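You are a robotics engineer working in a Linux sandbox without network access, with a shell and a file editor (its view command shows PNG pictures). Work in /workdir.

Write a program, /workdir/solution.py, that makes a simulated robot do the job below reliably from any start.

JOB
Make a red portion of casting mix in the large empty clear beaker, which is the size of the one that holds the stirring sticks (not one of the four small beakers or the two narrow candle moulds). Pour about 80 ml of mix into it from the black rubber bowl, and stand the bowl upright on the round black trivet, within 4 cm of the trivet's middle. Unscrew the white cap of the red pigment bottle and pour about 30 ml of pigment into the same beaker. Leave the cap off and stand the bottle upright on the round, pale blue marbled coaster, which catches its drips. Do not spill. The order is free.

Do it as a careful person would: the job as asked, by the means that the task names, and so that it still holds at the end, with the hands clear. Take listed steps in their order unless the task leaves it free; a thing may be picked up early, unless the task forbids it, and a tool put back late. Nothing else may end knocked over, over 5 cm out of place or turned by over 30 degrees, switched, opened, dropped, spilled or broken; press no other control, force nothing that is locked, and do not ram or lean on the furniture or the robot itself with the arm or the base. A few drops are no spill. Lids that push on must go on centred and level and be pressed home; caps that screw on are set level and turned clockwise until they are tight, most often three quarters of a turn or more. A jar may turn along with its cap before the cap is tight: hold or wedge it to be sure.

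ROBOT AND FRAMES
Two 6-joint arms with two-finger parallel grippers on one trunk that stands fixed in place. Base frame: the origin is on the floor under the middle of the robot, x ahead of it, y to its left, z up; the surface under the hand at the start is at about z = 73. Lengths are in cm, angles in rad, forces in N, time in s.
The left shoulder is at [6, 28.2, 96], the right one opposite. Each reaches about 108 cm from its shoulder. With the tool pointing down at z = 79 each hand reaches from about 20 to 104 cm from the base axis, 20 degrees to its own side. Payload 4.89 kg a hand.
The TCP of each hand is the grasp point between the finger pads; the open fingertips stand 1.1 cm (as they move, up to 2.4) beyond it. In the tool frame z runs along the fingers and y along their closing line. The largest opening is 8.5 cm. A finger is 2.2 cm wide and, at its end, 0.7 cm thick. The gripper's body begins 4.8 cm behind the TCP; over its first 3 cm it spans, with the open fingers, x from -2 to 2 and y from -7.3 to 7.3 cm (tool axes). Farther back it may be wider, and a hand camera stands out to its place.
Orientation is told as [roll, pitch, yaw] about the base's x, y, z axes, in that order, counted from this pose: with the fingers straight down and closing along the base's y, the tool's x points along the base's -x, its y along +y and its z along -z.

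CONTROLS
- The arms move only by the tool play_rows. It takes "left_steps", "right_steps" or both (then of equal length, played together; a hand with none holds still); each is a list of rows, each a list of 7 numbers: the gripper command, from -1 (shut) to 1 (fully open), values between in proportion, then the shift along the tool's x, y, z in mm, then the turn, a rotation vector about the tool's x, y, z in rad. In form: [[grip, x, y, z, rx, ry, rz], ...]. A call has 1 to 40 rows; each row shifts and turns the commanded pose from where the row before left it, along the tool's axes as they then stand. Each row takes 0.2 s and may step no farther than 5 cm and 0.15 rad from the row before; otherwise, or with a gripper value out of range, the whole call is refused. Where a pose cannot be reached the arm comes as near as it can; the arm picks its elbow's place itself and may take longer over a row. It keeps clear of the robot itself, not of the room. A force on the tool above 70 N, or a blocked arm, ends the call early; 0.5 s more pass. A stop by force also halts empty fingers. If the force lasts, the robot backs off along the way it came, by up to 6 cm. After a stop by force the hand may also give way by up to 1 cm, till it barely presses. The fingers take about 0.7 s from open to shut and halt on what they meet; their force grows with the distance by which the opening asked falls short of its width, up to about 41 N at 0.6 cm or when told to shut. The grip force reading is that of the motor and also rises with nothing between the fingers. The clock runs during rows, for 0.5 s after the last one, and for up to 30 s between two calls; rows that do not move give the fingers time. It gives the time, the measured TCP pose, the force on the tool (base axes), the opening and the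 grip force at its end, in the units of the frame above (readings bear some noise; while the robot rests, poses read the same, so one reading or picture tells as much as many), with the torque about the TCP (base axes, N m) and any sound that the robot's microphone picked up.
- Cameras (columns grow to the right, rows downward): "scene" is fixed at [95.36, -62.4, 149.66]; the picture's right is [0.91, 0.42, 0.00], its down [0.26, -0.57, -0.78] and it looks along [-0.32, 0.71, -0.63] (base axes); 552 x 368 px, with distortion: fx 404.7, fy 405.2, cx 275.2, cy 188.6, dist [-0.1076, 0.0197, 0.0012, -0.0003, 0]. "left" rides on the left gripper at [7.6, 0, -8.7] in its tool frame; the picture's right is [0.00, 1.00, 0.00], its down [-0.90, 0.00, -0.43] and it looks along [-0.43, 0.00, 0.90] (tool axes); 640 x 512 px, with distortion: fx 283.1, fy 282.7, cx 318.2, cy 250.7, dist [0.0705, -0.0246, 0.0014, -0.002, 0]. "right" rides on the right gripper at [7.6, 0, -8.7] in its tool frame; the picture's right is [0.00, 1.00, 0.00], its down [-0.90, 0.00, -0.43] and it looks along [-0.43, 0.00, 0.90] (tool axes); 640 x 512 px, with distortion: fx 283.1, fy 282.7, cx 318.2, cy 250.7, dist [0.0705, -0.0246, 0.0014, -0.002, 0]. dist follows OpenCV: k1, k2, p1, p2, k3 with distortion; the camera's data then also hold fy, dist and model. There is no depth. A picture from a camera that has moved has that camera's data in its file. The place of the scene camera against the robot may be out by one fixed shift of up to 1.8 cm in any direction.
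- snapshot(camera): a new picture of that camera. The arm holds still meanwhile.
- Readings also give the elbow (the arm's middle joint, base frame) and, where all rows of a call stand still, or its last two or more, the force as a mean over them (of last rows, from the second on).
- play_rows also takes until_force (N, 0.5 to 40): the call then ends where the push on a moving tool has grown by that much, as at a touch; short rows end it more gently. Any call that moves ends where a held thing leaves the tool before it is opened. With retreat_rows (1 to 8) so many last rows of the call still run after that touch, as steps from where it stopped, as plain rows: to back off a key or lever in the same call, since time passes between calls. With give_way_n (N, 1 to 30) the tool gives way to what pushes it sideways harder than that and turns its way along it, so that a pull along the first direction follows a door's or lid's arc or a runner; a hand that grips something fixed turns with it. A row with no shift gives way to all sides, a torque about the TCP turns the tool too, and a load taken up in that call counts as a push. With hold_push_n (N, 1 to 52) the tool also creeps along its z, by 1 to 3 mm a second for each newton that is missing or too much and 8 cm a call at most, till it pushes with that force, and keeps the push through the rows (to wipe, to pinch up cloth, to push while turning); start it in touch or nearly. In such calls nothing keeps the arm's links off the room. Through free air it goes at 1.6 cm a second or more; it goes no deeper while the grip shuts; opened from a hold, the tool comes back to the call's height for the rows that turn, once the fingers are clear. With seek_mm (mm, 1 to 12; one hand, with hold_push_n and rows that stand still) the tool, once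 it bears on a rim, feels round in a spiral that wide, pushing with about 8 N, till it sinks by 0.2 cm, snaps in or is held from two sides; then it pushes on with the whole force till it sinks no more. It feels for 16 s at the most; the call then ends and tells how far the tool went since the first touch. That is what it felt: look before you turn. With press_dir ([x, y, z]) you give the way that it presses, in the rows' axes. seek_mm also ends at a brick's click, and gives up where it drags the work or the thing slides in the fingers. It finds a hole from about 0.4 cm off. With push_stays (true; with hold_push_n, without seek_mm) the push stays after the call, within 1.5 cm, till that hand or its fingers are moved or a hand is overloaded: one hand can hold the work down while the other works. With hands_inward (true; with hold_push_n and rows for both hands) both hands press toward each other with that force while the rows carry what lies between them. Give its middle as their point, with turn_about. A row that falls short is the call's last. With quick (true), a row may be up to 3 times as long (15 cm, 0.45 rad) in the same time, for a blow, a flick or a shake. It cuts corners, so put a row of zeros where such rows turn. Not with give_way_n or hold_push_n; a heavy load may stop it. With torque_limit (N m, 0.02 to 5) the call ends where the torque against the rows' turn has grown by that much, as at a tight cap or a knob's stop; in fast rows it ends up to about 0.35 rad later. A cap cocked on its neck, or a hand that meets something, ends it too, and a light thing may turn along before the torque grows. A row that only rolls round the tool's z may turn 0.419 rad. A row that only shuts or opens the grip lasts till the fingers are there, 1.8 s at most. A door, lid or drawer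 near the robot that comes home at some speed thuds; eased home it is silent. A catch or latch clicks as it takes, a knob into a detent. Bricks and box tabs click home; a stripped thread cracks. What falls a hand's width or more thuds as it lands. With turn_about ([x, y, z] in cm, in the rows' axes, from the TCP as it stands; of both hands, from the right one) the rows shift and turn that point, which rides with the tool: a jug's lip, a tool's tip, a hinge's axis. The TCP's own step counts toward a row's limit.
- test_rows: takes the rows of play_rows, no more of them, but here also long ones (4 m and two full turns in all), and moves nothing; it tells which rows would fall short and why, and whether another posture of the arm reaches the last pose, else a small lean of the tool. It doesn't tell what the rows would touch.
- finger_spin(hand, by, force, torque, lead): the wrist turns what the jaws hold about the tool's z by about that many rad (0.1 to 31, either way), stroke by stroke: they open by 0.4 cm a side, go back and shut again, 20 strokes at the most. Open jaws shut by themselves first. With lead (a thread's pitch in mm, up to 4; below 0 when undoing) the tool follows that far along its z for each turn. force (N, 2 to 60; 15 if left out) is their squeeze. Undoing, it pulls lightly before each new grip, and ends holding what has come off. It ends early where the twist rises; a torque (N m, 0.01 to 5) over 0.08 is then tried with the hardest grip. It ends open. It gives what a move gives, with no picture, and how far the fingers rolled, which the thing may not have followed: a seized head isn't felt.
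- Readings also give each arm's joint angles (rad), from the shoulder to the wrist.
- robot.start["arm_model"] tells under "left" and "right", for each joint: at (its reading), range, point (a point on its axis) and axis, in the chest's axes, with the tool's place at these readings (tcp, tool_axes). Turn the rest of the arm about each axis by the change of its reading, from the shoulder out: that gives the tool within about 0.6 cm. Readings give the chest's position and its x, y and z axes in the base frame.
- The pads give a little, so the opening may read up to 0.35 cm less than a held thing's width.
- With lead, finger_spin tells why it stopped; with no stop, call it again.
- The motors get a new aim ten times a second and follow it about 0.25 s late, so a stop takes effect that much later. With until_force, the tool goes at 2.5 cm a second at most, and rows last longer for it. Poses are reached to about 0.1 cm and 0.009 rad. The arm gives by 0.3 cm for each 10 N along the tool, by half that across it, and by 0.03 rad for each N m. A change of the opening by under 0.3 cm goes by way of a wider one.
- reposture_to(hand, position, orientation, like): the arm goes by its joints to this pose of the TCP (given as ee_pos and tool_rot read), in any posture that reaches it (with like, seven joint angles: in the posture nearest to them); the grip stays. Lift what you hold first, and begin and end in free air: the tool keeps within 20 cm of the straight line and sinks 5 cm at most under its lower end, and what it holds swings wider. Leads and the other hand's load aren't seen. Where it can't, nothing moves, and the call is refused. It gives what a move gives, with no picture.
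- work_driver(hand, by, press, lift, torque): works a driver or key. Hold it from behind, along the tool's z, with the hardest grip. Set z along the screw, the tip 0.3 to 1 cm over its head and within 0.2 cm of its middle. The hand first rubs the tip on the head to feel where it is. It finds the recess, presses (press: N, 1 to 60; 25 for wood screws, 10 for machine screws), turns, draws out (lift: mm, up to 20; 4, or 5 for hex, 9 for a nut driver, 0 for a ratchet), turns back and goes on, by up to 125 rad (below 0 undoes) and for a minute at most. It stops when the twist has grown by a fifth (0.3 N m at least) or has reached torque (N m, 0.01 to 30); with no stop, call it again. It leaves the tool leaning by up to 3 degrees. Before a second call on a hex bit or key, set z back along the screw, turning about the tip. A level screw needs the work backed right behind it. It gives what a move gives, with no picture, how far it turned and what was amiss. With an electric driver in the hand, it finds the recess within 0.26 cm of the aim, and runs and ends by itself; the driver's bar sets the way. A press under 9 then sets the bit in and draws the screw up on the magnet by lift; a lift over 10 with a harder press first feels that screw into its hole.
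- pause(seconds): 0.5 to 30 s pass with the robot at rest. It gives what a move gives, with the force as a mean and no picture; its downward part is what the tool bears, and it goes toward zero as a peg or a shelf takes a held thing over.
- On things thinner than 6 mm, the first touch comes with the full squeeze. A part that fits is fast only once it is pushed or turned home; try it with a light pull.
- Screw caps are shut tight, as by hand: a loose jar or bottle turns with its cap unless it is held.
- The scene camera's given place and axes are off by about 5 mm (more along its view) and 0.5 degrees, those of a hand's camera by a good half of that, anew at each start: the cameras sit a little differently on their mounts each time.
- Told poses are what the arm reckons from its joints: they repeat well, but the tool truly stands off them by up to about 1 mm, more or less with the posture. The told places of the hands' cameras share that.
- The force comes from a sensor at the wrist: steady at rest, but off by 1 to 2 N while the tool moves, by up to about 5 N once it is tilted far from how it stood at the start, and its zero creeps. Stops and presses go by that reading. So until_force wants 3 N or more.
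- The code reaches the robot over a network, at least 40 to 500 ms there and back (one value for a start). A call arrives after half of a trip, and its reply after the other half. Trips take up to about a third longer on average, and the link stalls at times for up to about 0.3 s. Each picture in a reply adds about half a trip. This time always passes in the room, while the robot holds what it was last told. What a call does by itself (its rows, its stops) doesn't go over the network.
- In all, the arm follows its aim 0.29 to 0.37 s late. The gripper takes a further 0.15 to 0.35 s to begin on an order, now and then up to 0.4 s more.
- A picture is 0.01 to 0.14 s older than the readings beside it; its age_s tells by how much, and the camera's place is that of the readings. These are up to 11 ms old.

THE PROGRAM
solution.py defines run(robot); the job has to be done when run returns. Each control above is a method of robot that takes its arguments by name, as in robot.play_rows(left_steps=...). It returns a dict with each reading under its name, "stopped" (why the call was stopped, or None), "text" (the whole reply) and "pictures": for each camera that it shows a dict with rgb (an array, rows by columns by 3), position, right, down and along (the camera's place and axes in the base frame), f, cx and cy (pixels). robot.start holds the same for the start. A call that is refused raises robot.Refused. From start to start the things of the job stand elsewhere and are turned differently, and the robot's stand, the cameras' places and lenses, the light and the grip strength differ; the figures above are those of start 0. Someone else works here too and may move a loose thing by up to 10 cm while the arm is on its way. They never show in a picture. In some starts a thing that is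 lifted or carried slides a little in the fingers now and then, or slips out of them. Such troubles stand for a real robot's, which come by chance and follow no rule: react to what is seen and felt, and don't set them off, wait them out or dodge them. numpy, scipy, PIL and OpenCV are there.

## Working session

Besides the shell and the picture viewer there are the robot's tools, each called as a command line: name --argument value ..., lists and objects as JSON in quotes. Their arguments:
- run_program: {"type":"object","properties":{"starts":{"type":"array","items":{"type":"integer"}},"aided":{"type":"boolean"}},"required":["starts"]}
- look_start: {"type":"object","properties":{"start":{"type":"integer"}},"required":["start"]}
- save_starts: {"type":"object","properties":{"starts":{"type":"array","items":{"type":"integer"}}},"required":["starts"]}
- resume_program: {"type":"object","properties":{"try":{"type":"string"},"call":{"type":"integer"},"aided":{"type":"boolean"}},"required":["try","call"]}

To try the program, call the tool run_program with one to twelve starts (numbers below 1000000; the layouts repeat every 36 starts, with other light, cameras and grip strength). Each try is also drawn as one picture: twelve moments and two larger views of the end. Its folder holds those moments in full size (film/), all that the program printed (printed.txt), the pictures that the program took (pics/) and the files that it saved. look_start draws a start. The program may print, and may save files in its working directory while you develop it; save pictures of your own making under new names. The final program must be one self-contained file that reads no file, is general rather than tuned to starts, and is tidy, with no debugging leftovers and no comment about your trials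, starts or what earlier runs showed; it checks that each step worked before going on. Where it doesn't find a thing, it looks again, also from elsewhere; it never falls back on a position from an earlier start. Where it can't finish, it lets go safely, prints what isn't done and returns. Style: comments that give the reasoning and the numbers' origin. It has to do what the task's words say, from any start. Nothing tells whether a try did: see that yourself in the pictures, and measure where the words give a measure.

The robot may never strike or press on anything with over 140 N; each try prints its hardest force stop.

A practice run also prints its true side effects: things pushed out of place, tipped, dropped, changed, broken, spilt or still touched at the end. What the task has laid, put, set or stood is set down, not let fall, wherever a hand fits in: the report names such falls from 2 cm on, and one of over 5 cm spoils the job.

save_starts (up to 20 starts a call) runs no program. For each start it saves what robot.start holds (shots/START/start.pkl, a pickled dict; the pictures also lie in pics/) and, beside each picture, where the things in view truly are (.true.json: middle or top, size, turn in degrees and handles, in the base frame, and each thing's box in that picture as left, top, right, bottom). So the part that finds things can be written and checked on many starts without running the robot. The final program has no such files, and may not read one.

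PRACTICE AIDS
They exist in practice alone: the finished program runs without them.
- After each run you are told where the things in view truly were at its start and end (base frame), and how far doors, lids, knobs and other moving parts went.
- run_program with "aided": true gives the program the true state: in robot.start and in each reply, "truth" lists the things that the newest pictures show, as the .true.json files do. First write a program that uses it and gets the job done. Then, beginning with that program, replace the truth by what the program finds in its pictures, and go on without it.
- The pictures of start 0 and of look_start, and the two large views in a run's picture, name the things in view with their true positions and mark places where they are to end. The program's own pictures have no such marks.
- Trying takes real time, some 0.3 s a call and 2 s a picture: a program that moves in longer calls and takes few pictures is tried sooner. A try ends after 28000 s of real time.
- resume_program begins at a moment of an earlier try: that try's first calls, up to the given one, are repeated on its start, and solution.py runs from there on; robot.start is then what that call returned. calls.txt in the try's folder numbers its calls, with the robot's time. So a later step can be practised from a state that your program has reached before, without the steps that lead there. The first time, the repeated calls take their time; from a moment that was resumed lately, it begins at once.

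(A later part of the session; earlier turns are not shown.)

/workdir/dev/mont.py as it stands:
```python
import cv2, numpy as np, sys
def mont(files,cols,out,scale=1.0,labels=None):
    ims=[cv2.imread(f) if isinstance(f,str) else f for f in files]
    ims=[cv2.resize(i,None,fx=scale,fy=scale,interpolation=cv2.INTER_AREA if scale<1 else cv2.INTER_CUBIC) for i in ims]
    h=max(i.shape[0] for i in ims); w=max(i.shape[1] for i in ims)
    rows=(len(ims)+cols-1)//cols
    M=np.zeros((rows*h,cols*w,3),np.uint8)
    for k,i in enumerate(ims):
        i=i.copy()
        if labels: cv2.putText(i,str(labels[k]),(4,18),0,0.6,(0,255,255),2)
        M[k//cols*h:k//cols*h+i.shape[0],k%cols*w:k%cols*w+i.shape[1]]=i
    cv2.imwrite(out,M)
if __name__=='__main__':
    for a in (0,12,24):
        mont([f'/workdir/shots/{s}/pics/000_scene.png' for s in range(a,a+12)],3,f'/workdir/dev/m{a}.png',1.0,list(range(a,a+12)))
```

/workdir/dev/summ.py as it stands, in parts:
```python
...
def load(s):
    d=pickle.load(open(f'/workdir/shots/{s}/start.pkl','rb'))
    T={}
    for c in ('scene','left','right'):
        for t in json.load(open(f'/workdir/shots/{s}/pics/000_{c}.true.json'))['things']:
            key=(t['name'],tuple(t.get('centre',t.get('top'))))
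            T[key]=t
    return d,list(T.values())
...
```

```bash
mkdir -p /workdir/dev/exp; cd /workdir/dev; cat > base0.py <<'E'
import numpy as np, cv2, pickle, time
from scipy.spatial.transform import Rotation as Rot
R0=np.diag([-1.,1,-1])
def pose(p,R):
    T=np.eye(4); T[:3,:3]=R; T[:3,3]=p; return T
def rot(v): return Rot.from_rotvec(v).as_matrix()
def rz(a): return rot([0,0,a])
def ry(a): return rot([0,a,0])
def rx(a): return rot([a,0,0])
def tool(az,pitch,roll=0):
    "az: heading deg, pitch: deg below horizontal"
    return rz(np.radians(az))@ry(np.radians(pitch-90))@R0@rz(np.radians(roll))
def between(A,B,step=3.0,turn=0.12):
    rv=Rot.from_matrix(A[:3,:3].T@B[:3,:3]).as_rotvec()
    n=max(1,int(np.ceil(max(np.linalg.norm(B[:3,3]-A[:3,3])/step,np.linalg.norm(rv)/turn))))
    return [pose(A[:3,3]+(B[:3,3]-A[:3,3])*k/n,A[:3,:3]@rot(rv*k/n)) for k in range(1,n+1)]
class Bot:
    def __init__(s,robot):
        s.r=robot; s.last=robot.start; s.grip={h:(1. if robot.start[h+'_finger_force']<3 else -1.) for h in('left','right')}; s.shots=[]; s.cmd={h:s.T(h) for h in('left','right')}
    def T(s,h):
        return pose(s.last[h+'_ee_pos'],Rot.from_euler('xyz',s.last[h+'_tool_rot']).as_matrix()@R0)
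    def take(s,r):
        if 'left_ee_pos' in r: s.last=r
        if r.get('stopped'): print('STOPPED',r['stopped'])
        return r
    def play(s,h,Ts,**kw):
        A=s.cmd[h]; rows=[]
        for B in Ts:
            D=np.linalg.inv(A)@B
            rows.append([float(s.grip[h]),*map(float,D[:3,3]*10),*map(float,Rot.from_matrix(D[:3,:3]).as_rotvec())]); A=B
        for i in range(0,len(rows),40):
            r=s.take(s.r.play_rows(**{h+'_steps':rows[i:i+40]},**kw))
            if r.get('stopped'):
                s.cmd[h]=s.T(h); return r
        s.cmd[h]=A
        D=np.linalg.inv(A)@s.T(h); e=np.linalg.norm(D[:3,3]); a=np.linalg.norm(Rot.from_matrix(D[:3,:3]).as_rotvec())
        if e>0.15 or a>0.012: print('  off',h,D[:3,3].round(2),round(a,3))
        if e>1 or a>0.05: s.cmd[h]=s.T(h); print(r['text'])
        return r
    def go(s,h,*Ts,step=3.0,turn=0.12,**kw):
        A=s.cmd[h]; P=[]
        for B in Ts: P+=between(A,B,step,turn); A=B
        return s.play(h,P,**kw)
    def jaw(s,h,w,n=2):
        s.grip[h]=float(np.clip(w/8.5*2-1,-1,1)); return s.play(h,[s.cmd[h]]*n)
    def snap(s,c,tag=''):
        r=s.r.snapshot(camera=c); p=dict(r['pictures'][c]); p['tag']=tag; p['cam']=c; p['truth']=r.get('truth'); p['TL']=s.T('left'); p['TR']=s.T('right'); s.shots.append(p); return p
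    def weigh(s,h,sec=1.0,tag=''):
        r=s.take(s.r.pause(seconds=sec)); print(tag,'t',r['clock'],'F',r[h+'_wrist_force'],'M',r[h+'_wrist_torque'],'w',r[h+'_grip_width'],r[h+'_finger_force']); return r
    def save(s):
        pickle.dump(s.shots,open('shots.pkl','wb'))
def cam_pose(eye,target,up=(0,0,1),flip=False):
    "tool pose that puts the hand camera at eye looking at target; camera under the tool unless flip"
    a=np.array(target,float)-eye; a/=np.linalg.norm(a)
    r=np.cross(up,a); r/=np.linalg.norm(r)
    if flip: r=-r
    d=np.cross(a,r)
    C=np.array([[0,1,0],[-.9025,0,-.4308],[-.4308,0,.9025]]).T
    R=Rot.from_matrix(np.array([r,d,a]).T@C.T).as_matrix()
    return pose(np.array(eye)-R@[7.6,0,-8.7],R)
def thing(r,name,k=0):
    t=r['truth']; t=t['things'] if isinstance(t,dict) else t
    return [x for x in t if x['name']==name][k]
E
cat > exp/e1.py <<'E'
def run(robot):
    b=Bot(robot)
    print(type(robot.start['truth']), str(robot.start['truth'])[:500])
    t=time.time()
    r=b.weigh('left'); print(r['text'], r.keys())
    for i in range(4): b.weigh('left',1)
    for i in range(3): b.weigh('left',5)
    print('real',time.time()-t)
    r=b.go('right',pose([50,-25,100],tool(0,90))); print(r['text'],r['pictures'].keys(), time.time()-t)
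    r=robot.snapshot(camera='left'); print(r['text'],r.keys(),time.time()-t)
    # the left camera looks at the right gripper
    b.go('left',cam_pose([50,8,108],[50,-25,108]))
    b.snap('left','grip side')
    b.go('right',pose([50,-25,100],tool(-90,90))); b.snap('left','grip camside')
    b.go('right',pose([50,-25,100],tool(0,90)),pose([50,-25,100],tool(90,90))); b.snap('left','grip back')
    b.jaw('right',6.8); b.snap('left','grip back 6.8'); b.snap('right','6.8'); print(b.last['right_grip_width'])
    b.jaw('right',4.2); b.snap('left','grip back 4.2'); b.snap('right','4.2'); print(b.last['right_grip_width'])
    b.jaw('right',0); b.snap('left','grip back 0'); b.snap('right','0'); print(b.last['right_grip_width'])
    b.jaw('right',8.5)
    b.go('left',pose([55,35,110],tool(0,90)))
    b.go('right',pose([50,-25,105],tool(0,90)))
    b.go('right',cam_pose([62,-9.6,92],[82.2,-9.6,78])); b.snap('right','bowl side')
    b.go('right',pose([84,-9.6,96],tool(0,90))); b.snap('right','bowl top')
    b.go('right',pose([73,-9.6,90],tool(0,90))); b.snap('right','display')
    b.go('right',pose([70,-9.6,100],tool(0,90)))
    b.go('right',cam_pose([60,-2,87],[77,6.2,76])); b.snap('right','bottle side')
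    b.go('right',pose([50,-10,105],tool(45,90)))
    b.go('right',cam_pose([46.7,-8,88],[46.7,10.5,77])); b.snap('right','beaker side')
    b.go('right',pose([46.7,0,100],tool(45,90)))
    b.go('right',pose([50,10.5,95],tool(0,90))); b.snap('right','beaker top')
    b.snap('scene')
    b.save(); print('real',time.time()-t, b.last['clock'])
E
cat base0.py exp/e1.py > ../solution.py
```

```text
(no output)
```

run_program --starts '[0]' --aided true

```text
start 0: the program ran to its end; ended at 76 s after 44 calls; force stops 0; side effects: none; picture: runs/003_start0/film.png
truly, at the start (base frame, cm): rubber mixing bowl middle [82.2, -9.6, 80.3], turned -88.0 degrees; large beaker middle [46.7, 10.5, 77.9], turned -138.0 degrees; trivet top [45.7, -23.3, 74.4], turned 38.0 degrees; pigment bottle middle [77.0, 6.2, 78.0], turned -132.0 degrees; blue marbled coaster middle [94.3, 16.6, 73.5], turned 16.0 degrees; blue pigment cap middle [72.5, 31.5, 82.5], turned -95.0 degrees; yellow pigment cap middle [72.0, 21.5, 82.5], turned -80.0 degrees; pigment bottle middle [72.5, 31.5, 78.0], turned -95.0 degrees; trivet middle [45.7, -23.3, 73.7], turned 38.0 degrees; pigment bottle middle [72.0, 21.5, 78.0], turned -80.0 degrees; small beaker middle [70.0, 40.8, 76.7], turned -80.0 degrees; red pigment cap middle [77.0, 6.2, 82.5], turned -132.0 degrees; small beaker middle [79.9, 39.8, 76.7], turned -65.0 degrees; power button middle [71.8, -14.4, 74.8], slid to -0.0 (shut 0.0, open 0.1); tare button middle [73.4, -14.7, 75.1], slid to -0.0 (shut 0.0, open 0.1); small beaker middle [71.1, 48.8, 76.7], turned -105.0 degrees
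truly, at the end (base frame, cm): rubber mixing bowl middle [82.2, -9.6, 80.3], turned -88.0 degrees; large beaker middle [46.7, 10.5, 77.9], turned -138.0 degrees; trivet top [45.7, -23.3, 74.4], turned 38.0 degrees; pigment bottle middle [77.0, 6.2, 78.0], turned -132.0 degrees; blue marbled coaster middle [94.3, 16.6, 73.5], turned 16.0 degrees; yellow pigment cap middle [72.0, 21.5, 82.5], turned -80.0 degrees; red pigment cap middle [77.0, 6.2, 82.5], turned -132.0 degrees; pigment bottle middle [72.0, 21.5, 78.0], turned -80.0 degrees; blue pigment cap middle [72.5, 31.5, 82.5], turned -95.0 degrees; pigment bottle middle [72.5, 31.5, 78.0], turned -95.0 degrees; small beaker middle [70.0, 40.8, 76.7], turned -80.0 degrees; power button middle [71.8, -14.4, 74.8], slid to -0.0 (shut 0.0, open 0.1); small beaker middle [71.1, 48.8, 76.7], turned -105.0 degrees; tare button middle [73.4, -14.7, 75.1], slid to -0.0 (shut 0.0, open 0.1); trivet middle [45.7, -23.3, 73.7], turned 38.0 degrees; digital scale middle [79.5, -9.7, 74.3], turned -88.0 degrees
truly, parts that move: power button slides from 0 (shut) to 1 (open) mm: -0 at the start, -0 to -0 on the way, -0 at the end; tare button slides from 0 (shut) to 1 (open) mm: -0 at the start, -0 to -0 on the way, -0 at the end; unit button slides from 0 (shut) to 1 (open) mm: -0 at the start, -0 to -0 on the way, -0 at the end; timer button slides from 0 (shut) to 1 (open) mm: -0 at the start, -0 to -0 on the way, -0 at the end
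0.0, 0.0, 0.0]
left_wrist_force: [0.1, 0.1, 0.1]
left_mean force: [0.07, -0.08, 0.11]
left_wrist_torque: [-0.02, 0.01, -0.01]
left_grip_width: 8.52
left_finger_force: 0.0
left_joint angles: [-0.002, 0.25, 0.0, 1.435, 1.684, 1.571, -0.002]
left_elbow: [16.48, 41.3, 137.19]
right_ee_pos: [52.06, -20.58, 106.01]
right_tool_rot: [0.002, 0.002, 0.0]
right_wrist_force: [0.2, 0.1, 0.0]
right_mean force: [0.11, 0.0, -0.04]
right_wrist_torque: [-0.02, 0.03, 0.0]
right_grip_width: 8.52
right_finger_force: 0.1
right_joint angles: [0.168, 0.016, 0.0, 1.768, 1.782, 1.569, 0.168]
right_elbow: [6.62, -41.2, 138.51]
chest position: [-0.01, 0.01, 95.99]
chest axes: [[1.0, 0.0, 0.0], [0.0, 1.0, 0.0], [0.0, 0.0, 1.0]] dict_keys(['stopped', 'text', 'clock', 'left_ee_pos', 'left_tool_rot', 'left_wrist_force', 'left_mean force', 'left_wrist_torque', 'left_grip_width', 'left_finger_force', 'left_joint angles', 'left_elbow', 'right_ee_pos', 'right_tool_rot', 'right_wrist_force', 'right_mean force', 'right_wrist_torque', 'right_grip_width', 'right_finger_force', 'right_joint angles', 'right_elbow', 'chest position', 'chest axes', 'truth', 'pictures'])
 t 3.2 F [0.2, 0.1, 0.2] M [-0.02, 0.02, 0.0] w 8.52 0.0
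 t 4.8 F [0.2, 0.4, 0.3] M [-0.06, 0.01, 0.0] w 8.52 0.0
 t 6.3 F [0.1, 0.2, 0.0] M [-0.02, -0.01, 0.0] w 8.52 0.0
 t 7.9 F [0.0, 0.3, -0.3] M [-0.05, -0.01, 0.0] w 8.52 0.1
 t 13.4 F [0.0, 0.0, 0.2] M [-0.01, -0.02, 0.01] w 8.52 0.0
 t 19.0 F [0.3, 0.1, 0.1] M [-0.02, 0.04, 0.01] w 8.52 0.0
 t 24.6 F [0.2, 0.5, 0.0] M [-0.06, 0.04, 0.0] w 8.52 0.1
real 32.92952370643616
clock: 25.9
left_ee_pos: [65.48, 28.71, 108.55]
left_tool_rot: [0.0, 0.0, 0.0]
left_wrist_force: [0.6, 0.3, 0.4]
left_wrist_torque: [-0.05, 0.09, 0.01]
left_grip_width: 8.52
left_finger_force: 0.1
left_joint angles: [-0.002, 0.25, 0.0, 1.435, 1.684, 1.571, -0.002]
left_elbow: [16.48, 41.3, 137.19]
right_ee_pos: [49.97, -25.03, 100.0]
right_tool_rot: [0.004, 0.002, 0.0]
right_wrist_force: [0.6, -0.1, 0.2]
right_wrist_torque: [0.0, 0.1, -0.01]
right_grip_width: 8.52
right_finger_force: 0.1
right_joint angles: [0.079, -0.031, 0.0, 1.974, 1.943, 1.567, 0.079]
right_elbow: [4.61, -41.39, 138.48]
right joints allow a turn about the tool's z of: [2.967, -3.142]
chest position: [-0.01, 0.01, 95.99]
chest axes: [[1.0, 0.0, 0.0], [0.0, 1.0, 0.0], [0.0, 0.0, 1.0]] dict_keys([]) 35.330262184143066
taken dict_keys(['stopped', 'text', 'taken', 'truth', 'pictures']) 36.59086847305298
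6.84
4.2
0.0
real 134.55376625061035 76.0
```

```bash
cd /workdir; ls runs/003_start0 runs/003_start0/pics; head -c 1200 runs/003_start0/printed.txt; head -20 runs/003_start0/calls.txt; cd dev; cat > show.py <<'E'
import pickle,sys,cv2,glob
from mont import mont
def shots(run):
    return pickle.load(open(glob.glob(f'/workdir/runs/{run}*/shots.pkl')[0],'rb'))
if __name__=='__main__':
    S=shots(sys.argv[1]); idx=eval(sys.argv[2]) if len(sys.argv)>2 else range(len(S))
    cols=int(sys.argv[3]) if len(sys.argv)>3 else 3
    sc=float(sys.argv[4]) if len(sys.argv)>4 else 1
    mont([S[i]['rgb'][...,::-1].copy() for i in idx],cols,'/workdir/dev/m.png',sc,[f"{i} {S[i].get('tag')}" for i in idx])
E
python3 show.py 003 "[0,1,2,3,5,7,4,6,8]"
```

```text
runs/003_start0:
calls.txt
film
film.png
pics
printed.txt
shots.pkl
solution.py

runs/003_start0/pics:
000_left.json
000_left.png
000_right.json
000_right.png
000_scene.json
000_scene.png
014_left.json
014_left.png
017_left.json
017_left.png
019_left.json
019_left.png
022_left.json
022_left.png
024_left.json
024_left.png
025_right.json
025_right.png
027_left.json
027_left.png
028_right.json
028_right.png
031_left.json
031_left.png
032_right.json
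032_right.png
039_right.json
039_right.png
041_right.json
041_right.png
043_right.json
043_right.png
047_right.json
047_right.png
051_right.json
051_right.png
055_right.json
055_right.png
056_scene.json
056_scene.png
<class 'list'> [{'name': 'rubber mixing bowl', 'centre': [82.2, -9.6, 80.3], 'size': [13.2, 13.2, 8.8], 'yaw': -88.0, 'tilt': 0, 'foot_top_z': [75.9, 84.6]}, {'name': 'large beaker', 'centre': [46.7, 10.5, 77.9], 'size': [8.5, 7.6, 9.8], 'yaw': -138.0, 'tilt': 0, 'foot_top_z': [73.0, 82.8]}, {'name': 'trivet', 'top': [45.7, -23.3, 74.4], 'size': [9.8, 9.8], 'yaw': 38.0}, {'name': 'pigment bottle', 'centre': [77.0, 6.2, 78.0], 'size': [6.8, 6.8, 10.0], 'yaw': -132.0, 'tilt': 0, 'foot_top_z': [73.0, 83.0]}, {'na
 t 1.6 F [0.1, 0.1, 0.1] M [-0.02, 0.01, -0.01] w 8.52 0.0
clock: 1.6
left_ee_pos: [65.47, 28.73, 108.55]
left_tool_rot: [0.0, 0.0, 0.0]
left_wrist_force: [0.1, 0.1, 0.1]
left_mean force: [0.07, -0.08, 0.11]
left_wrist_torque: [-0.02, 0.01, -0.01]
left_grip_width: 8.52
left_finger_force: 0.0
left_joint angles: [-0.002, 0.25, 0.0, 1.435, 1.684, 1.571, -0.002]
left_elbow: [16.48, 41.3, 137.19]
right_ee_pos: [52.06, -20.58, 106.01]
right_tool_rot: [0.002, 0.002, 0.0]
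right_wrist_force: [0.2, 0.1, 0.0]
right_mean force: [0.11, 0.0, -0.04]
right_wrist_torque: [-0.02, 0.03, 0.0]
right_grip_width: 8.52
right_finger_force: 0.1
right_joint angles: [0.168, 0.016, 0.0, 1.768, 1.782, 1.51 1.6 s pause
2 3.2 s pause
3 4.8 s pause
4 6.3 s pause
5 7.9 s pause
6 13.4 s pause
7 19.0 s pause
8 24.6 s pause
9 25.9 s play_rows
10 25.9 s snapshot
11 30.0 s play_rows
12 30.1 s snapshot
13 33.6 s play_rows
14 33.7 s snapshot
15 40.1 s play_rows
16 40.1 s snapshot
17 41.7 s play_rows
18 41.8 s snapshot
19 41.9 s snapshot
20 43.6 s play_rows
```

View /workdir/dev/m.png

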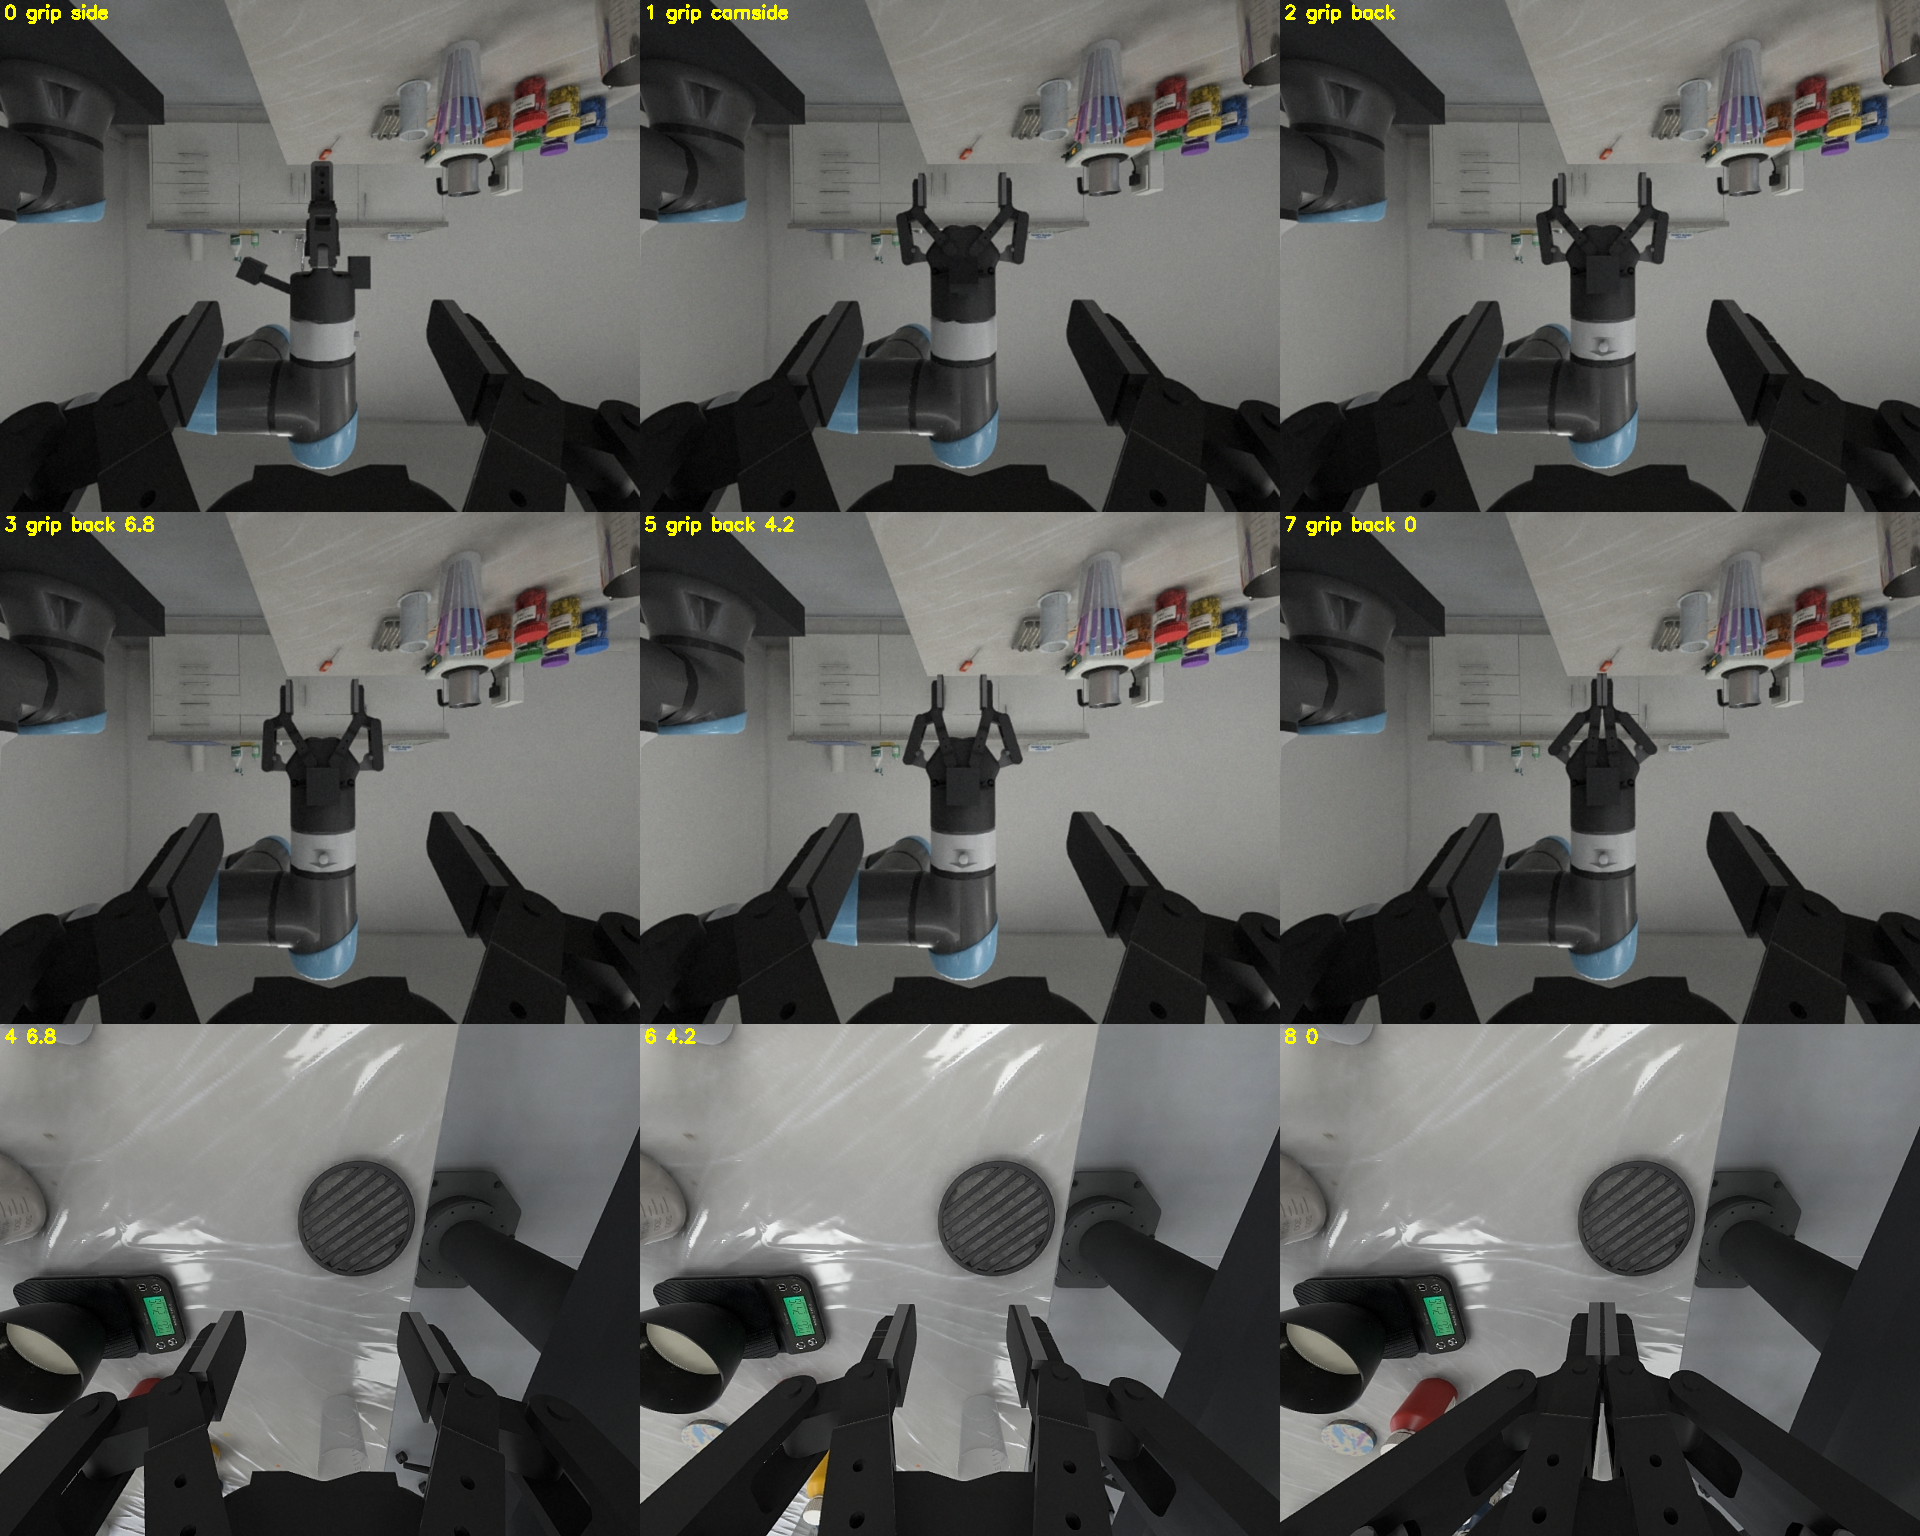

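```bash
cd /workdir/dev; python3 show.py 003 "range(9,15)"
```

```text
(no output)
```

View /workdir/dev/m.png

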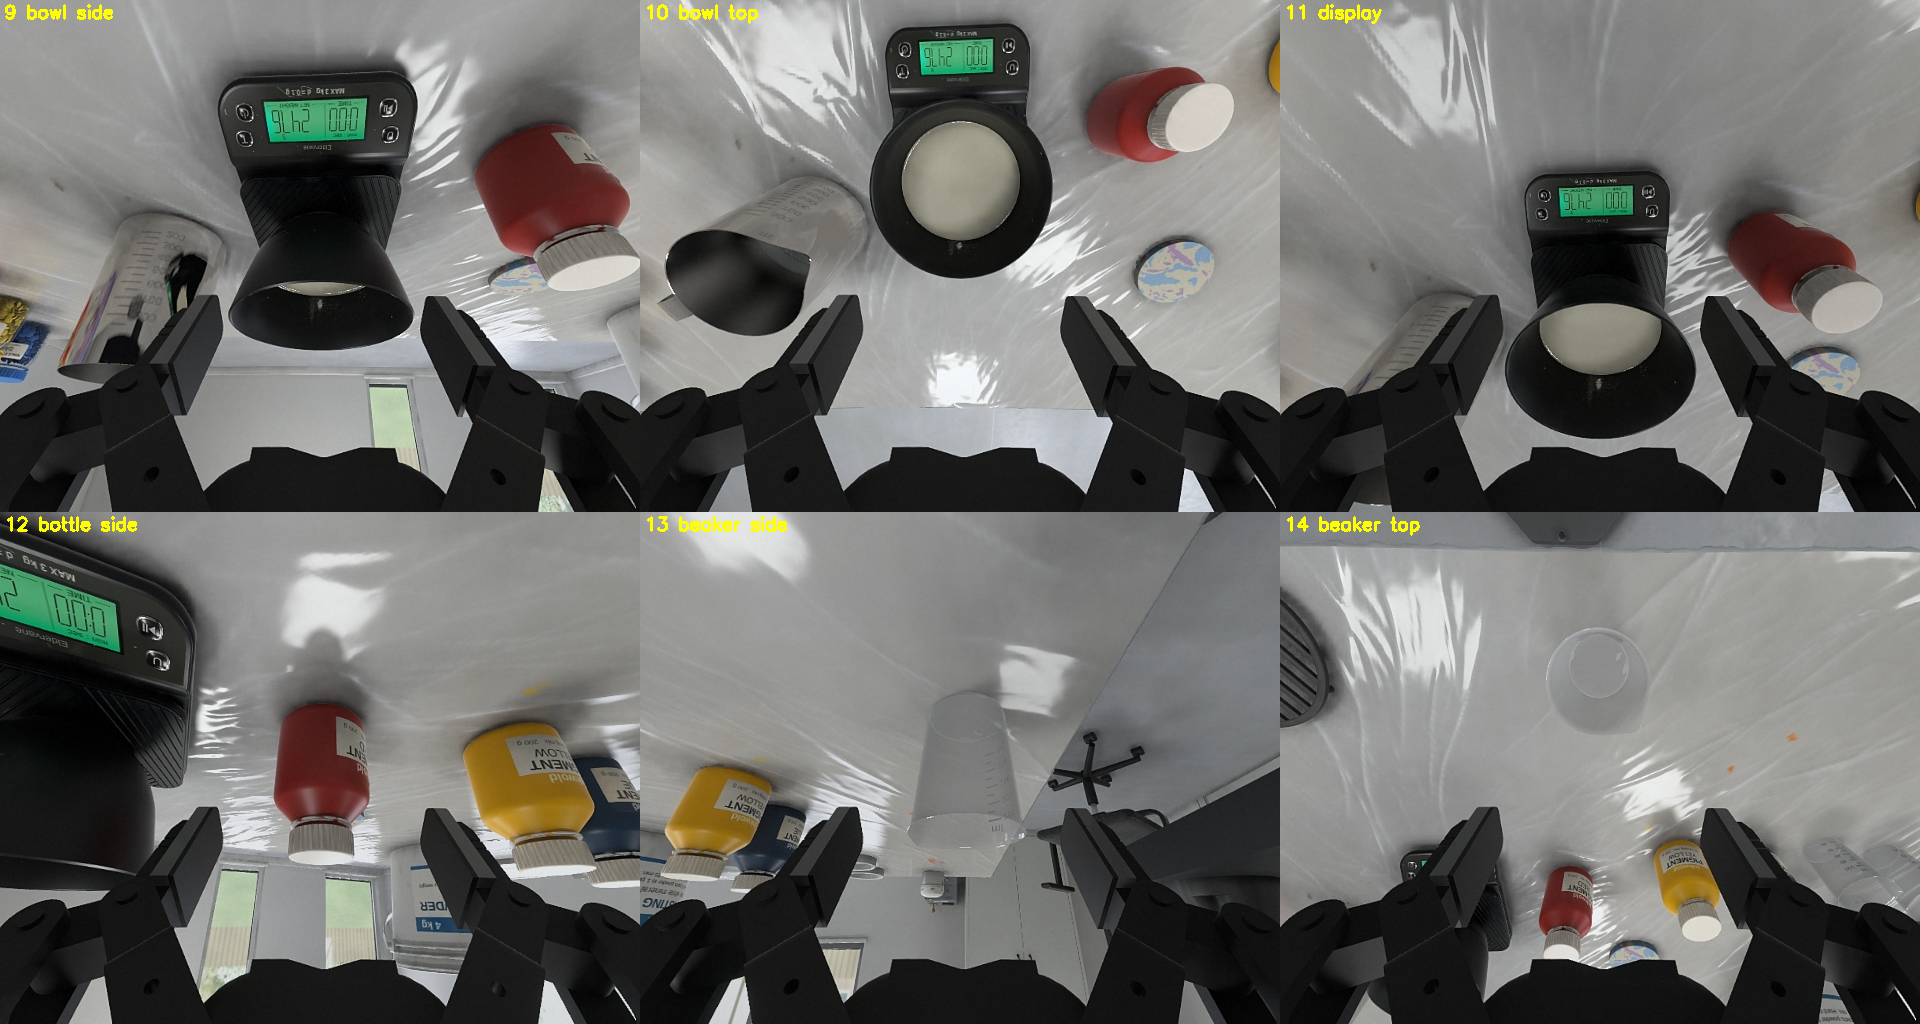

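```bash
cd /workdir/dev; cat > cam.py <<'E'
import numpy as np, cv2
def project(p,X):
    X=np.asarray(X,float)-p['position']
    z=X@p['along']; z=np.maximum(z,1e-3)
    x=X@p['right']/z; y=X@p['down']/z
    k1,k2,p1,p2,k3=p['dist']; r2=np.minimum(x*x+y*y,2.5)
    g=1+r2*(k1+r2*(k2+r2*k3))
    u=x*g+2*p1*x*y+p2*(r2+2*x*x); v=y*g+p1*(r2+2*y*y)+2*p2*x*y
    return np.stack([p['f']*u+p['cx'],p['fy']*v+p['cy']],-1)
def rays(p,uv):
    K=np.array([[p['f'],0,p['cx']],[0,p['fy'],p['cy']],[0,0,1]])
    n=cv2.undistortPoints(np.asarray(uv,float).reshape(-1,1,2),K,np.array(p['dist'],float)).reshape(-1,2)
    return n[:,:1]*p['right']+n[:,1:]*p['down']+p['along']
def onplane(p,uv,z):
    d=rays(p,uv); return p['position']+d*((z-p['position'][2])/d[:,2:])
def circle(c,r,z,n=90):
    a=np.linspace(0,2*np.pi,n,endpoint=False); return np.stack([c[0]+r*np.cos(a),c[1]+r*np.sin(a),0*a+z],-1)
def crop(p,box,k=4,curves=(),gamma=1,stretch=False):
    x0,y0,x1,y1=box; im=p['rgb'][y0:y1,x0:x1,::-1].astype(float)
    if stretch:
        lo,hi=np.percentile(im,[2,90]); im=np.clip((im-lo)/(hi-lo),0,1)*255
    im=(255*(im/255)**gamma).astype(np.uint8)
    im=cv2.resize(im,None,fx=k,fy=k,interpolation=cv2.INTER_CUBIC)
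    for C in curves:
        for u in (project(p,C)-[x0,y0]+.5)*k-.5: cv2.circle(im,(int(round(u[0])),int(round(u[1]))),1,(0,255,0),-1)
    return im
E
cat > t1.py <<'E'
from cam import *; from show import *
S=shots('003')
B=(82.2,-9.6); K=(46.7,10.5); P=(77,6.2)
ims=[crop(S[9],(215,190,425,360),4,[circle(B,6.6,84.6),circle(B,3.0,75.9)],0.45),
crop(S[10],(215,90,425,285),4,[circle(B,6.6,84.6),circle(B,5.2,79.8)],0.6),
crop(S[12],(240,180,400,360),4,[circle(P,3.4,73.3),circle(P,3.4,79.2),circle(P,2.1,81.7),circle(P,2.1,83.3)],0.8),
crop(S[13],(240,170,400,350),4,[circle(K,3.8,82.8),circle(K,3.1,73)],1,True)]
mont(ims,2,'m.png')
E
python3 t1.py
```

```text
(no output)
```

View /workdir/dev/m.png

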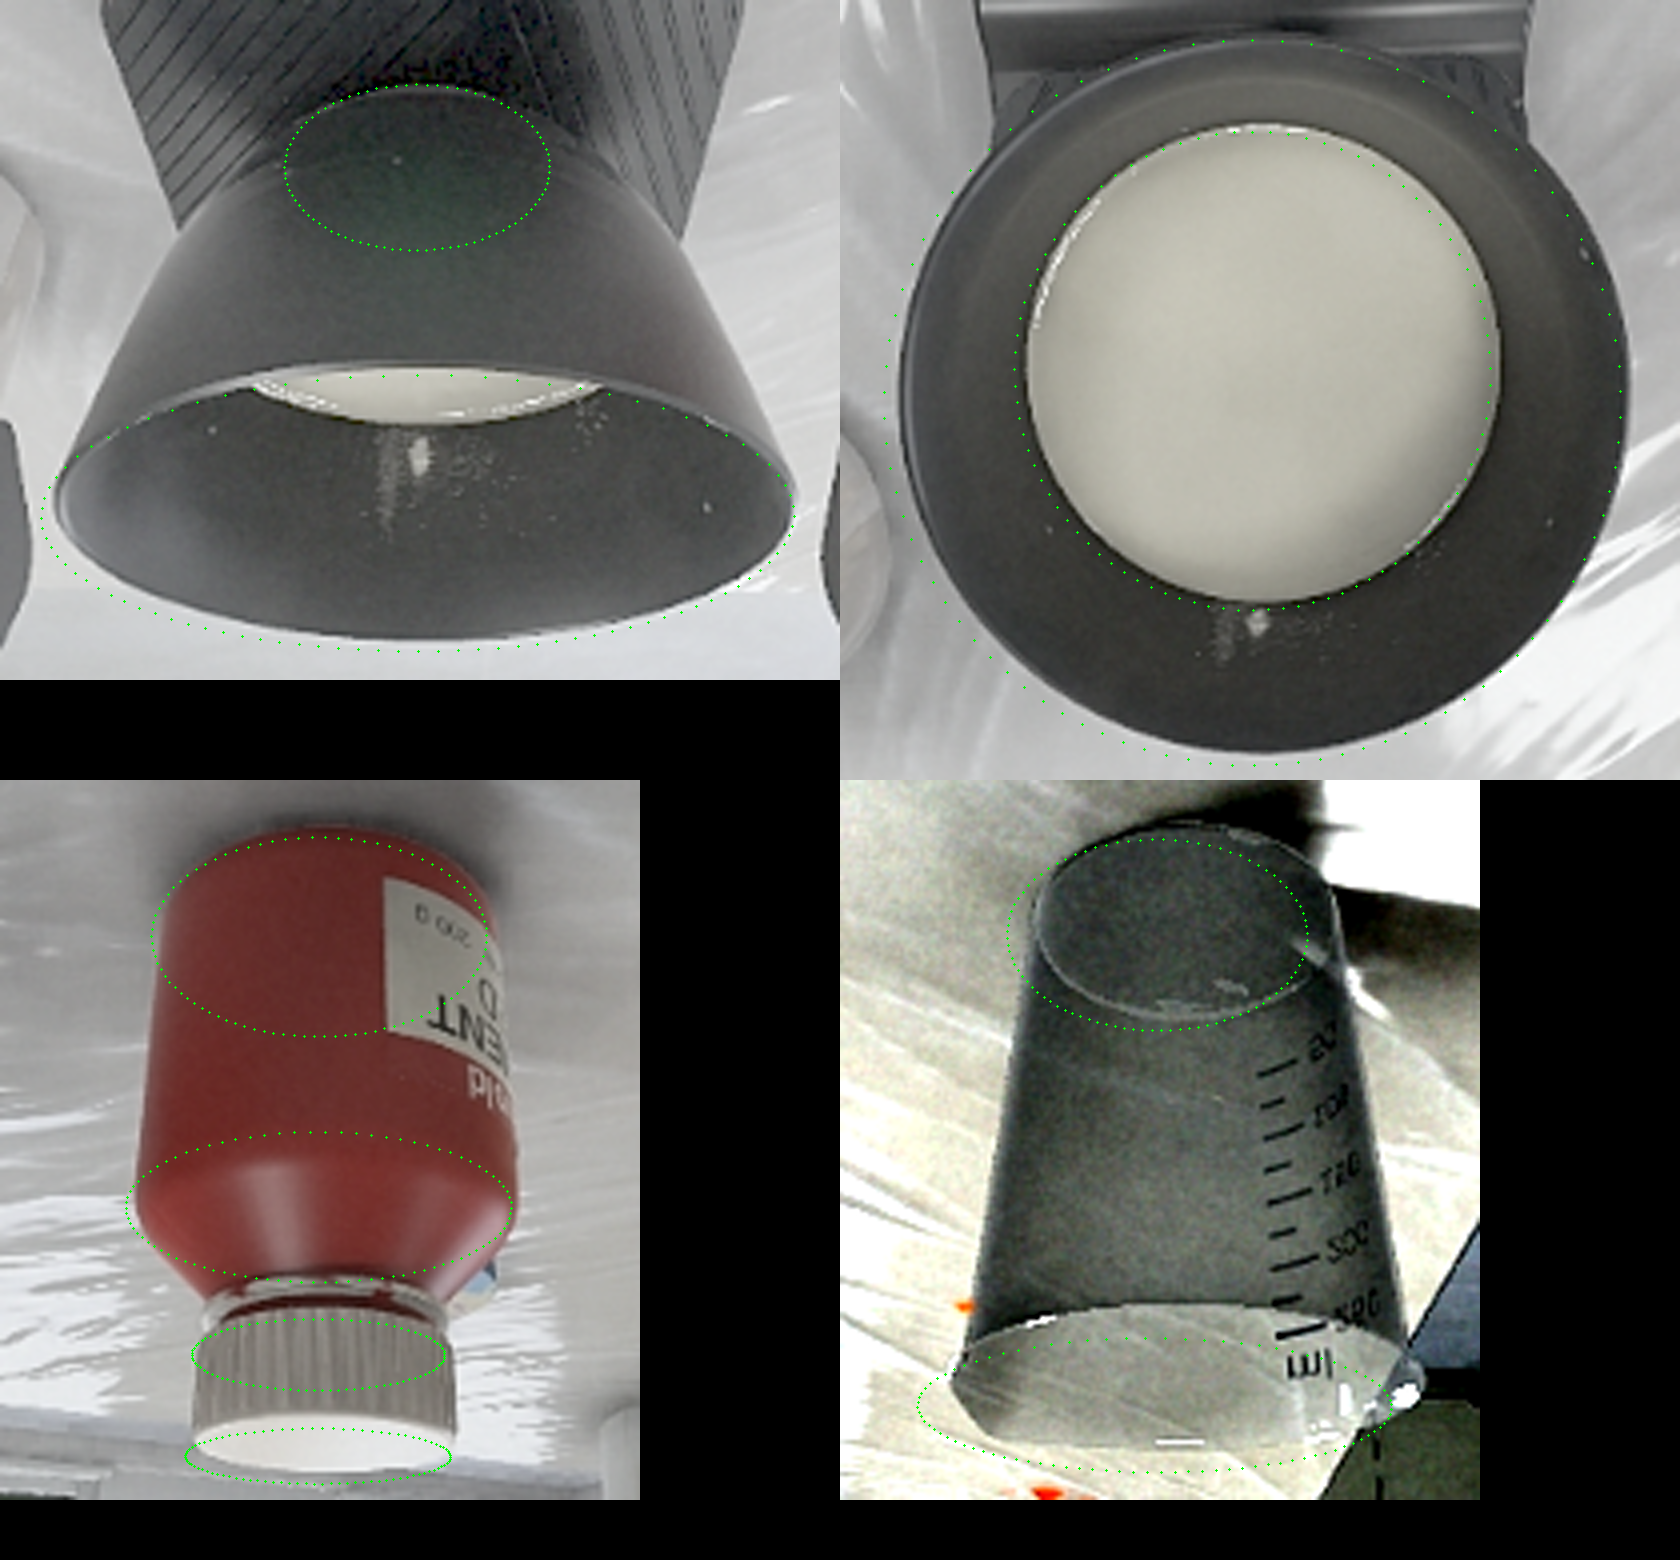

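```bash
cd /workdir/dev; sed -i "s/'F',r\[h+'_wrist_force'\]/'F',r.get(h+'_mean force')/" base0.py; cat > exp/e2.py <<'E'
def run(robot):
    b=Bot(robot)
    B=np.array([82.2,-9.6,75.9]); K=np.array([47.03,10.8,73])
    Tb=pose(B,np.eye(3))
    G=pose([-6.25,0,7.75],ry(np.radians(-10))@tool(90,90))
    b.go('left',cam_pose([47,33,85],[47,10.8,77]))
    b.snap('left','empty')
    b.grip['right']=3.5/4.25-1
    b.go('right',Tb@G@pose([0,0,-12],np.eye(3)))
    b.weigh('right',2,'free')
    b.go('right',Tb@G,step=1.5)
    b.snap('right','pre')
    b.jaw('right',0,1); b.weigh('right',1,'shut'); b.snap('right','shut')
    up=pose(B+[0,0,12],np.eye(3))
    b.go('right',up@G,step=1.0); b.weigh('right',2,'lifted'); p=b.snap('right','lifted'); print(thing(p,'rubber mixing bowl'))
    lip=np.array([6.45,0,8.75])
    def at(deg,back=1.3,h=3.0):
        R=ry(np.radians(deg)); return pose(K+[-back,0,9.8+h]-R@lip,R)
    b.go('right',at(0,5,14)@G,step=2)
    b.go('right',at(0,6,5)@G,at(30,2.5,4.5)@G,step=1.5,turn=0.05)
    for d in (38,41,44,47,50,53):
        b.go('right',at(d)@G,step=0.5,turn=0.02)
        p=b.snap('left',f'{d} a'); b.weigh('right',2,str(d)); p=b.snap('left',f'{d} b'); print(thing(p,'rubber mixing bowl'),(at(d)@[0,0,4.4,1]).round(2))
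    b.snap('right','tilted')
    b.weigh('right',3); b.snap('left','late')
    b.go('right',at(36)@G,step=0.5,turn=0.04)
    b.go('right',at(30,2.5,4.5)@G,at(0,6,5)@G,at(0,5,14)@G,step=1.5,turn=0.05)
    b.snap('left','after')
    b.go('right',up@G,step=2); b.weigh('right',2,'back')
    b.go('right',pose(B+[0,0,1],np.eye(3))@G,step=1.5)
    r=b.go('right',pose(B+[0,0,-0.5],np.eye(3))@G,step=0.2,until_force=3); print(r['text'])
    b.jaw('right',3.5,1)
    b.go('right',Tb@G@pose([0,0,-12],np.eye(3)))
    b.go('right',pose([84,-9.6,96],tool(0,90))); b.snap('right','bowl top')
    b.save()
E
cat base0.py exp/e2.py > ../solution.py
```

```text
(no output)
```

run_program --starts '[0]' --aided true

```text
start 0: the program ran to its end; ended at 87 s after 52 calls; force stops 0; side effects: none; picture: runs/004_start0/film.png
truly, at the start (base frame, cm): rubber mixing bowl middle [82.2, -9.6, 80.3], turned -88.0 degrees; large beaker middle [46.7, 10.5, 77.9], turned -138.0 degrees; trivet top [45.7, -23.3, 74.4], turned 38.0 degrees; pigment bottle middle [77.0, 6.2, 78.0], turned -132.0 degrees; blue marbled coaster middle [94.3, 16.6, 73.5], turned 16.0 degrees; blue pigment cap middle [72.5, 31.5, 82.5], turned -95.0 degrees; yellow pigment cap middle [72.0, 21.5, 82.5], turned -80.0 degrees; pigment bottle middle [72.5, 31.5, 78.0], turned -95.0 degrees; trivet middle [45.7, -23.3, 73.7], turned 38.0 degrees; pigment bottle middle [72.0, 21.5, 78.0], turned -80.0 degrees; small beaker middle [70.0, 40.8, 76.7], turned -80.0 degrees; red pigment cap middle [77.0, 6.2, 82.5], turned -132.0 degrees; small beaker middle [79.9, 39.8, 76.7], turned -65.0 degrees; power button middle [71.8, -14.4, 74.8], slid to -0.0 (shut 0.0, open 0.1); tare button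 middle [73.4, -14.7, 75.1], slid to -0.0 (shut 0.0, open 0.1); small beaker middle [71.1, 48.8, 76.7], turned -105.0 degrees
truly, at the end (base frame, cm): rubber mixing bowl middle [81.4, -9.6, 80.3], turned -88.0 degrees; large beaker middle [46.7, 10.5, 77.9], turned -138.0 degrees; trivet top [45.7, -23.3, 74.4], turned 38.0 degrees; pigment bottle middle [77.0, 6.2, 78.0], turned -132.0 degrees; blue marbled coaster middle [94.3, 16.6, 73.5], turned 16.0 degrees; ribbed scale mat middle [82.0, -9.6, 75.8], turned -88.0 degrees; red pigment cap middle [77.0, 6.2, 82.5], turned -132.0 degrees; digital scale middle [79.5, -9.7, 74.3], turned -88.0 degrees; steel measuring jug middle [88.8, -27.3, 79.9], turned -66.0 degrees; tare button middle [73.4, -14.7, 75.1], slid to -0.0 (shut 0.0, open 0.1); unit button middle [73.1, -5.2, 75.1], slid to -0.0 (shut 0.0, open 0.1); power button middle [71.8, -14.4, 74.8], slid to -0.0 (shut 0.0, open 0.1); timer button middle [71.5, -5.6, 74.8], slid to -0.0 (shut 0.0, open 0.1); yellow pigment cap middle [72.0, 21.5, 82.5], turned -80.0 degrees; pigment bottle middle [72.0, 21.5, 78.0], turned -80.0 degrees; stirring stick middle [75.5, -41.0, 80.4], turned 158.0 degrees
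truly, parts that move: power button slides from 0 (shut) to 1 (open) mm: -0 at the start, -0 to -0 on the way, -0 at the end; tare button slides from 0 (shut) to 1 (open) mm: -0 at the start, -0 to -0 on the way, -0 at the end; timer button slides from 0 (shut) to 1 (open) mm: -0 at the start, -0 to -0 on the way, -0 at the end; unit button slides from 0 (shut) to 1 (open) mm: -0 at the start, -0 to -0 on the way, -0 at the end
37.5, 10.7, 86.6], 'size': [13.2, 13.2, 8.8], 'yaw': -89.0, 'tilt': 46, 'foot_top_z': [78.7, 94.5]} [38.01 10.8  86.75  1.  ]
  off right [ 0.15 -0.07 -0.07] 0.007
44 t 44.6 F [0.3, 0.33, -2.75] M [-0.06, 0.09, -0.01] w 0.52 38.8
{'name': 'rubber mixing bowl', 'centre': [37.6, 10.7, 87.1], 'size': [13.2, 13.2, 8.8], 'yaw': -89.0, 'tilt': 48, 'foot_top_z': [79.1, 95.1]} [38.07 10.8  87.15  1.  ]
  off right [ 0.12 -0.08 -0.09] 0.006
47 t 48.7 F [0.47, 0.82, -2.24] M [-0.15, 0.06, 0.05] w 0.52 39.2
{'name': 'rubber mixing bowl', 'centre': [37.6, 10.7, 87.5], 'size': [13.2, 13.2, 8.8], 'yaw': -89.0, 'tilt': 51, 'foot_top_z': [79.5, 95.6]} [38.15 10.8  87.55  1.  ]
  off right [ 0.16 -0.03 -0.09] 0.006
50 t 52.8 F [0.36, 0.56, -1.77] M [-0.14, -0.01, 0.05] w 0.52 38.9
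{'name': 'rubber mixing bowl', 'centre': [37.7, 10.7, 87.9], 'size': [13.2, 13.2, 8.8], 'yaw': -89.0, 'tilt': 54, 'foot_top_z': [79.9, 96.0]} [38.25 10.8  87.94  1.  ]
  off right [ 0.09 -0.06 -0.15] 0.004
53 t 56.8 F [0.18, 0.36, -1.35] M [-0.11, -0.05, 0.03] w 0.52 38.4
{'name': 'rubber mixing bowl', 'centre': [37.9, 10.7, 88.3], 'size': [13.2, 13.2, 8.8], 'yaw': -89.0, 'tilt': 57, 'foot_top_z': [80.2, 96.5]} [38.37 10.8  88.33  1.  ]
 t 60.6 F [0.18, 0.44, -1.29] M [-0.13, 0.02, 0.06] w 0.52 38.9
  off right [ 0.13 -0.1  -0.08] 0.002
back t 76.5 F [0.1, -0.24, -2.21] M [0.11, 0.13, 0.02] w 0.52 38.6
STOPPED stopped in row 4 (right hand): the force on the tool changed by as much as was asked; the commanded pose now lies on the row's line, as far along as the tool got
clock: 80.3
left_ee_pos: [47.03, 21.56, 84.19]
left_tool_rot: [0.004, -0.782, -1.571]
left_wrist_force: [2.9, -0.4, -1.5]
left_wrist_torque: [-0.06, 0.37, -0.27]
left_grip_width: 8.52
left_finger_force: 0.1
left_joint angles: [-0.25, 0.218, 0.0, 2.391, 2.374, 0.817, -1.913]
left_elbow: [15.1, 43.61, 137.5]
right_ee_pos: [75.84, -9.61, 84.34]
right_tool_rot: [-0.176, 0.002, 1.571]
right_wrist_force: [0.5, 0.7, -1.7]
right_wrist_torque: [-0.05, 0.12, 0.01]
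right_grip_width: 0.52
right_finger_force: 39.3
right_joint angles: [0.274, 0.745, 0.0, 1.384, 2.299, 1.62, -1.3]
right_elbow: [33.59, -33.51, 127.22]
right joints allow a turn about the tool's z of: [4.363, -1.745]
chest position: [-0.01, 0.01, 95.99]
chest axes: [[1.0, 0.0, -0.0001], [0.0, 1.0, 0.0], [0.0001, 0.0, 1.0]]
stopped in row 4 (right hand): the force on the tool changed by as much as was asked; the commanded pose now lies on the row's line, as far along as the tool got
```

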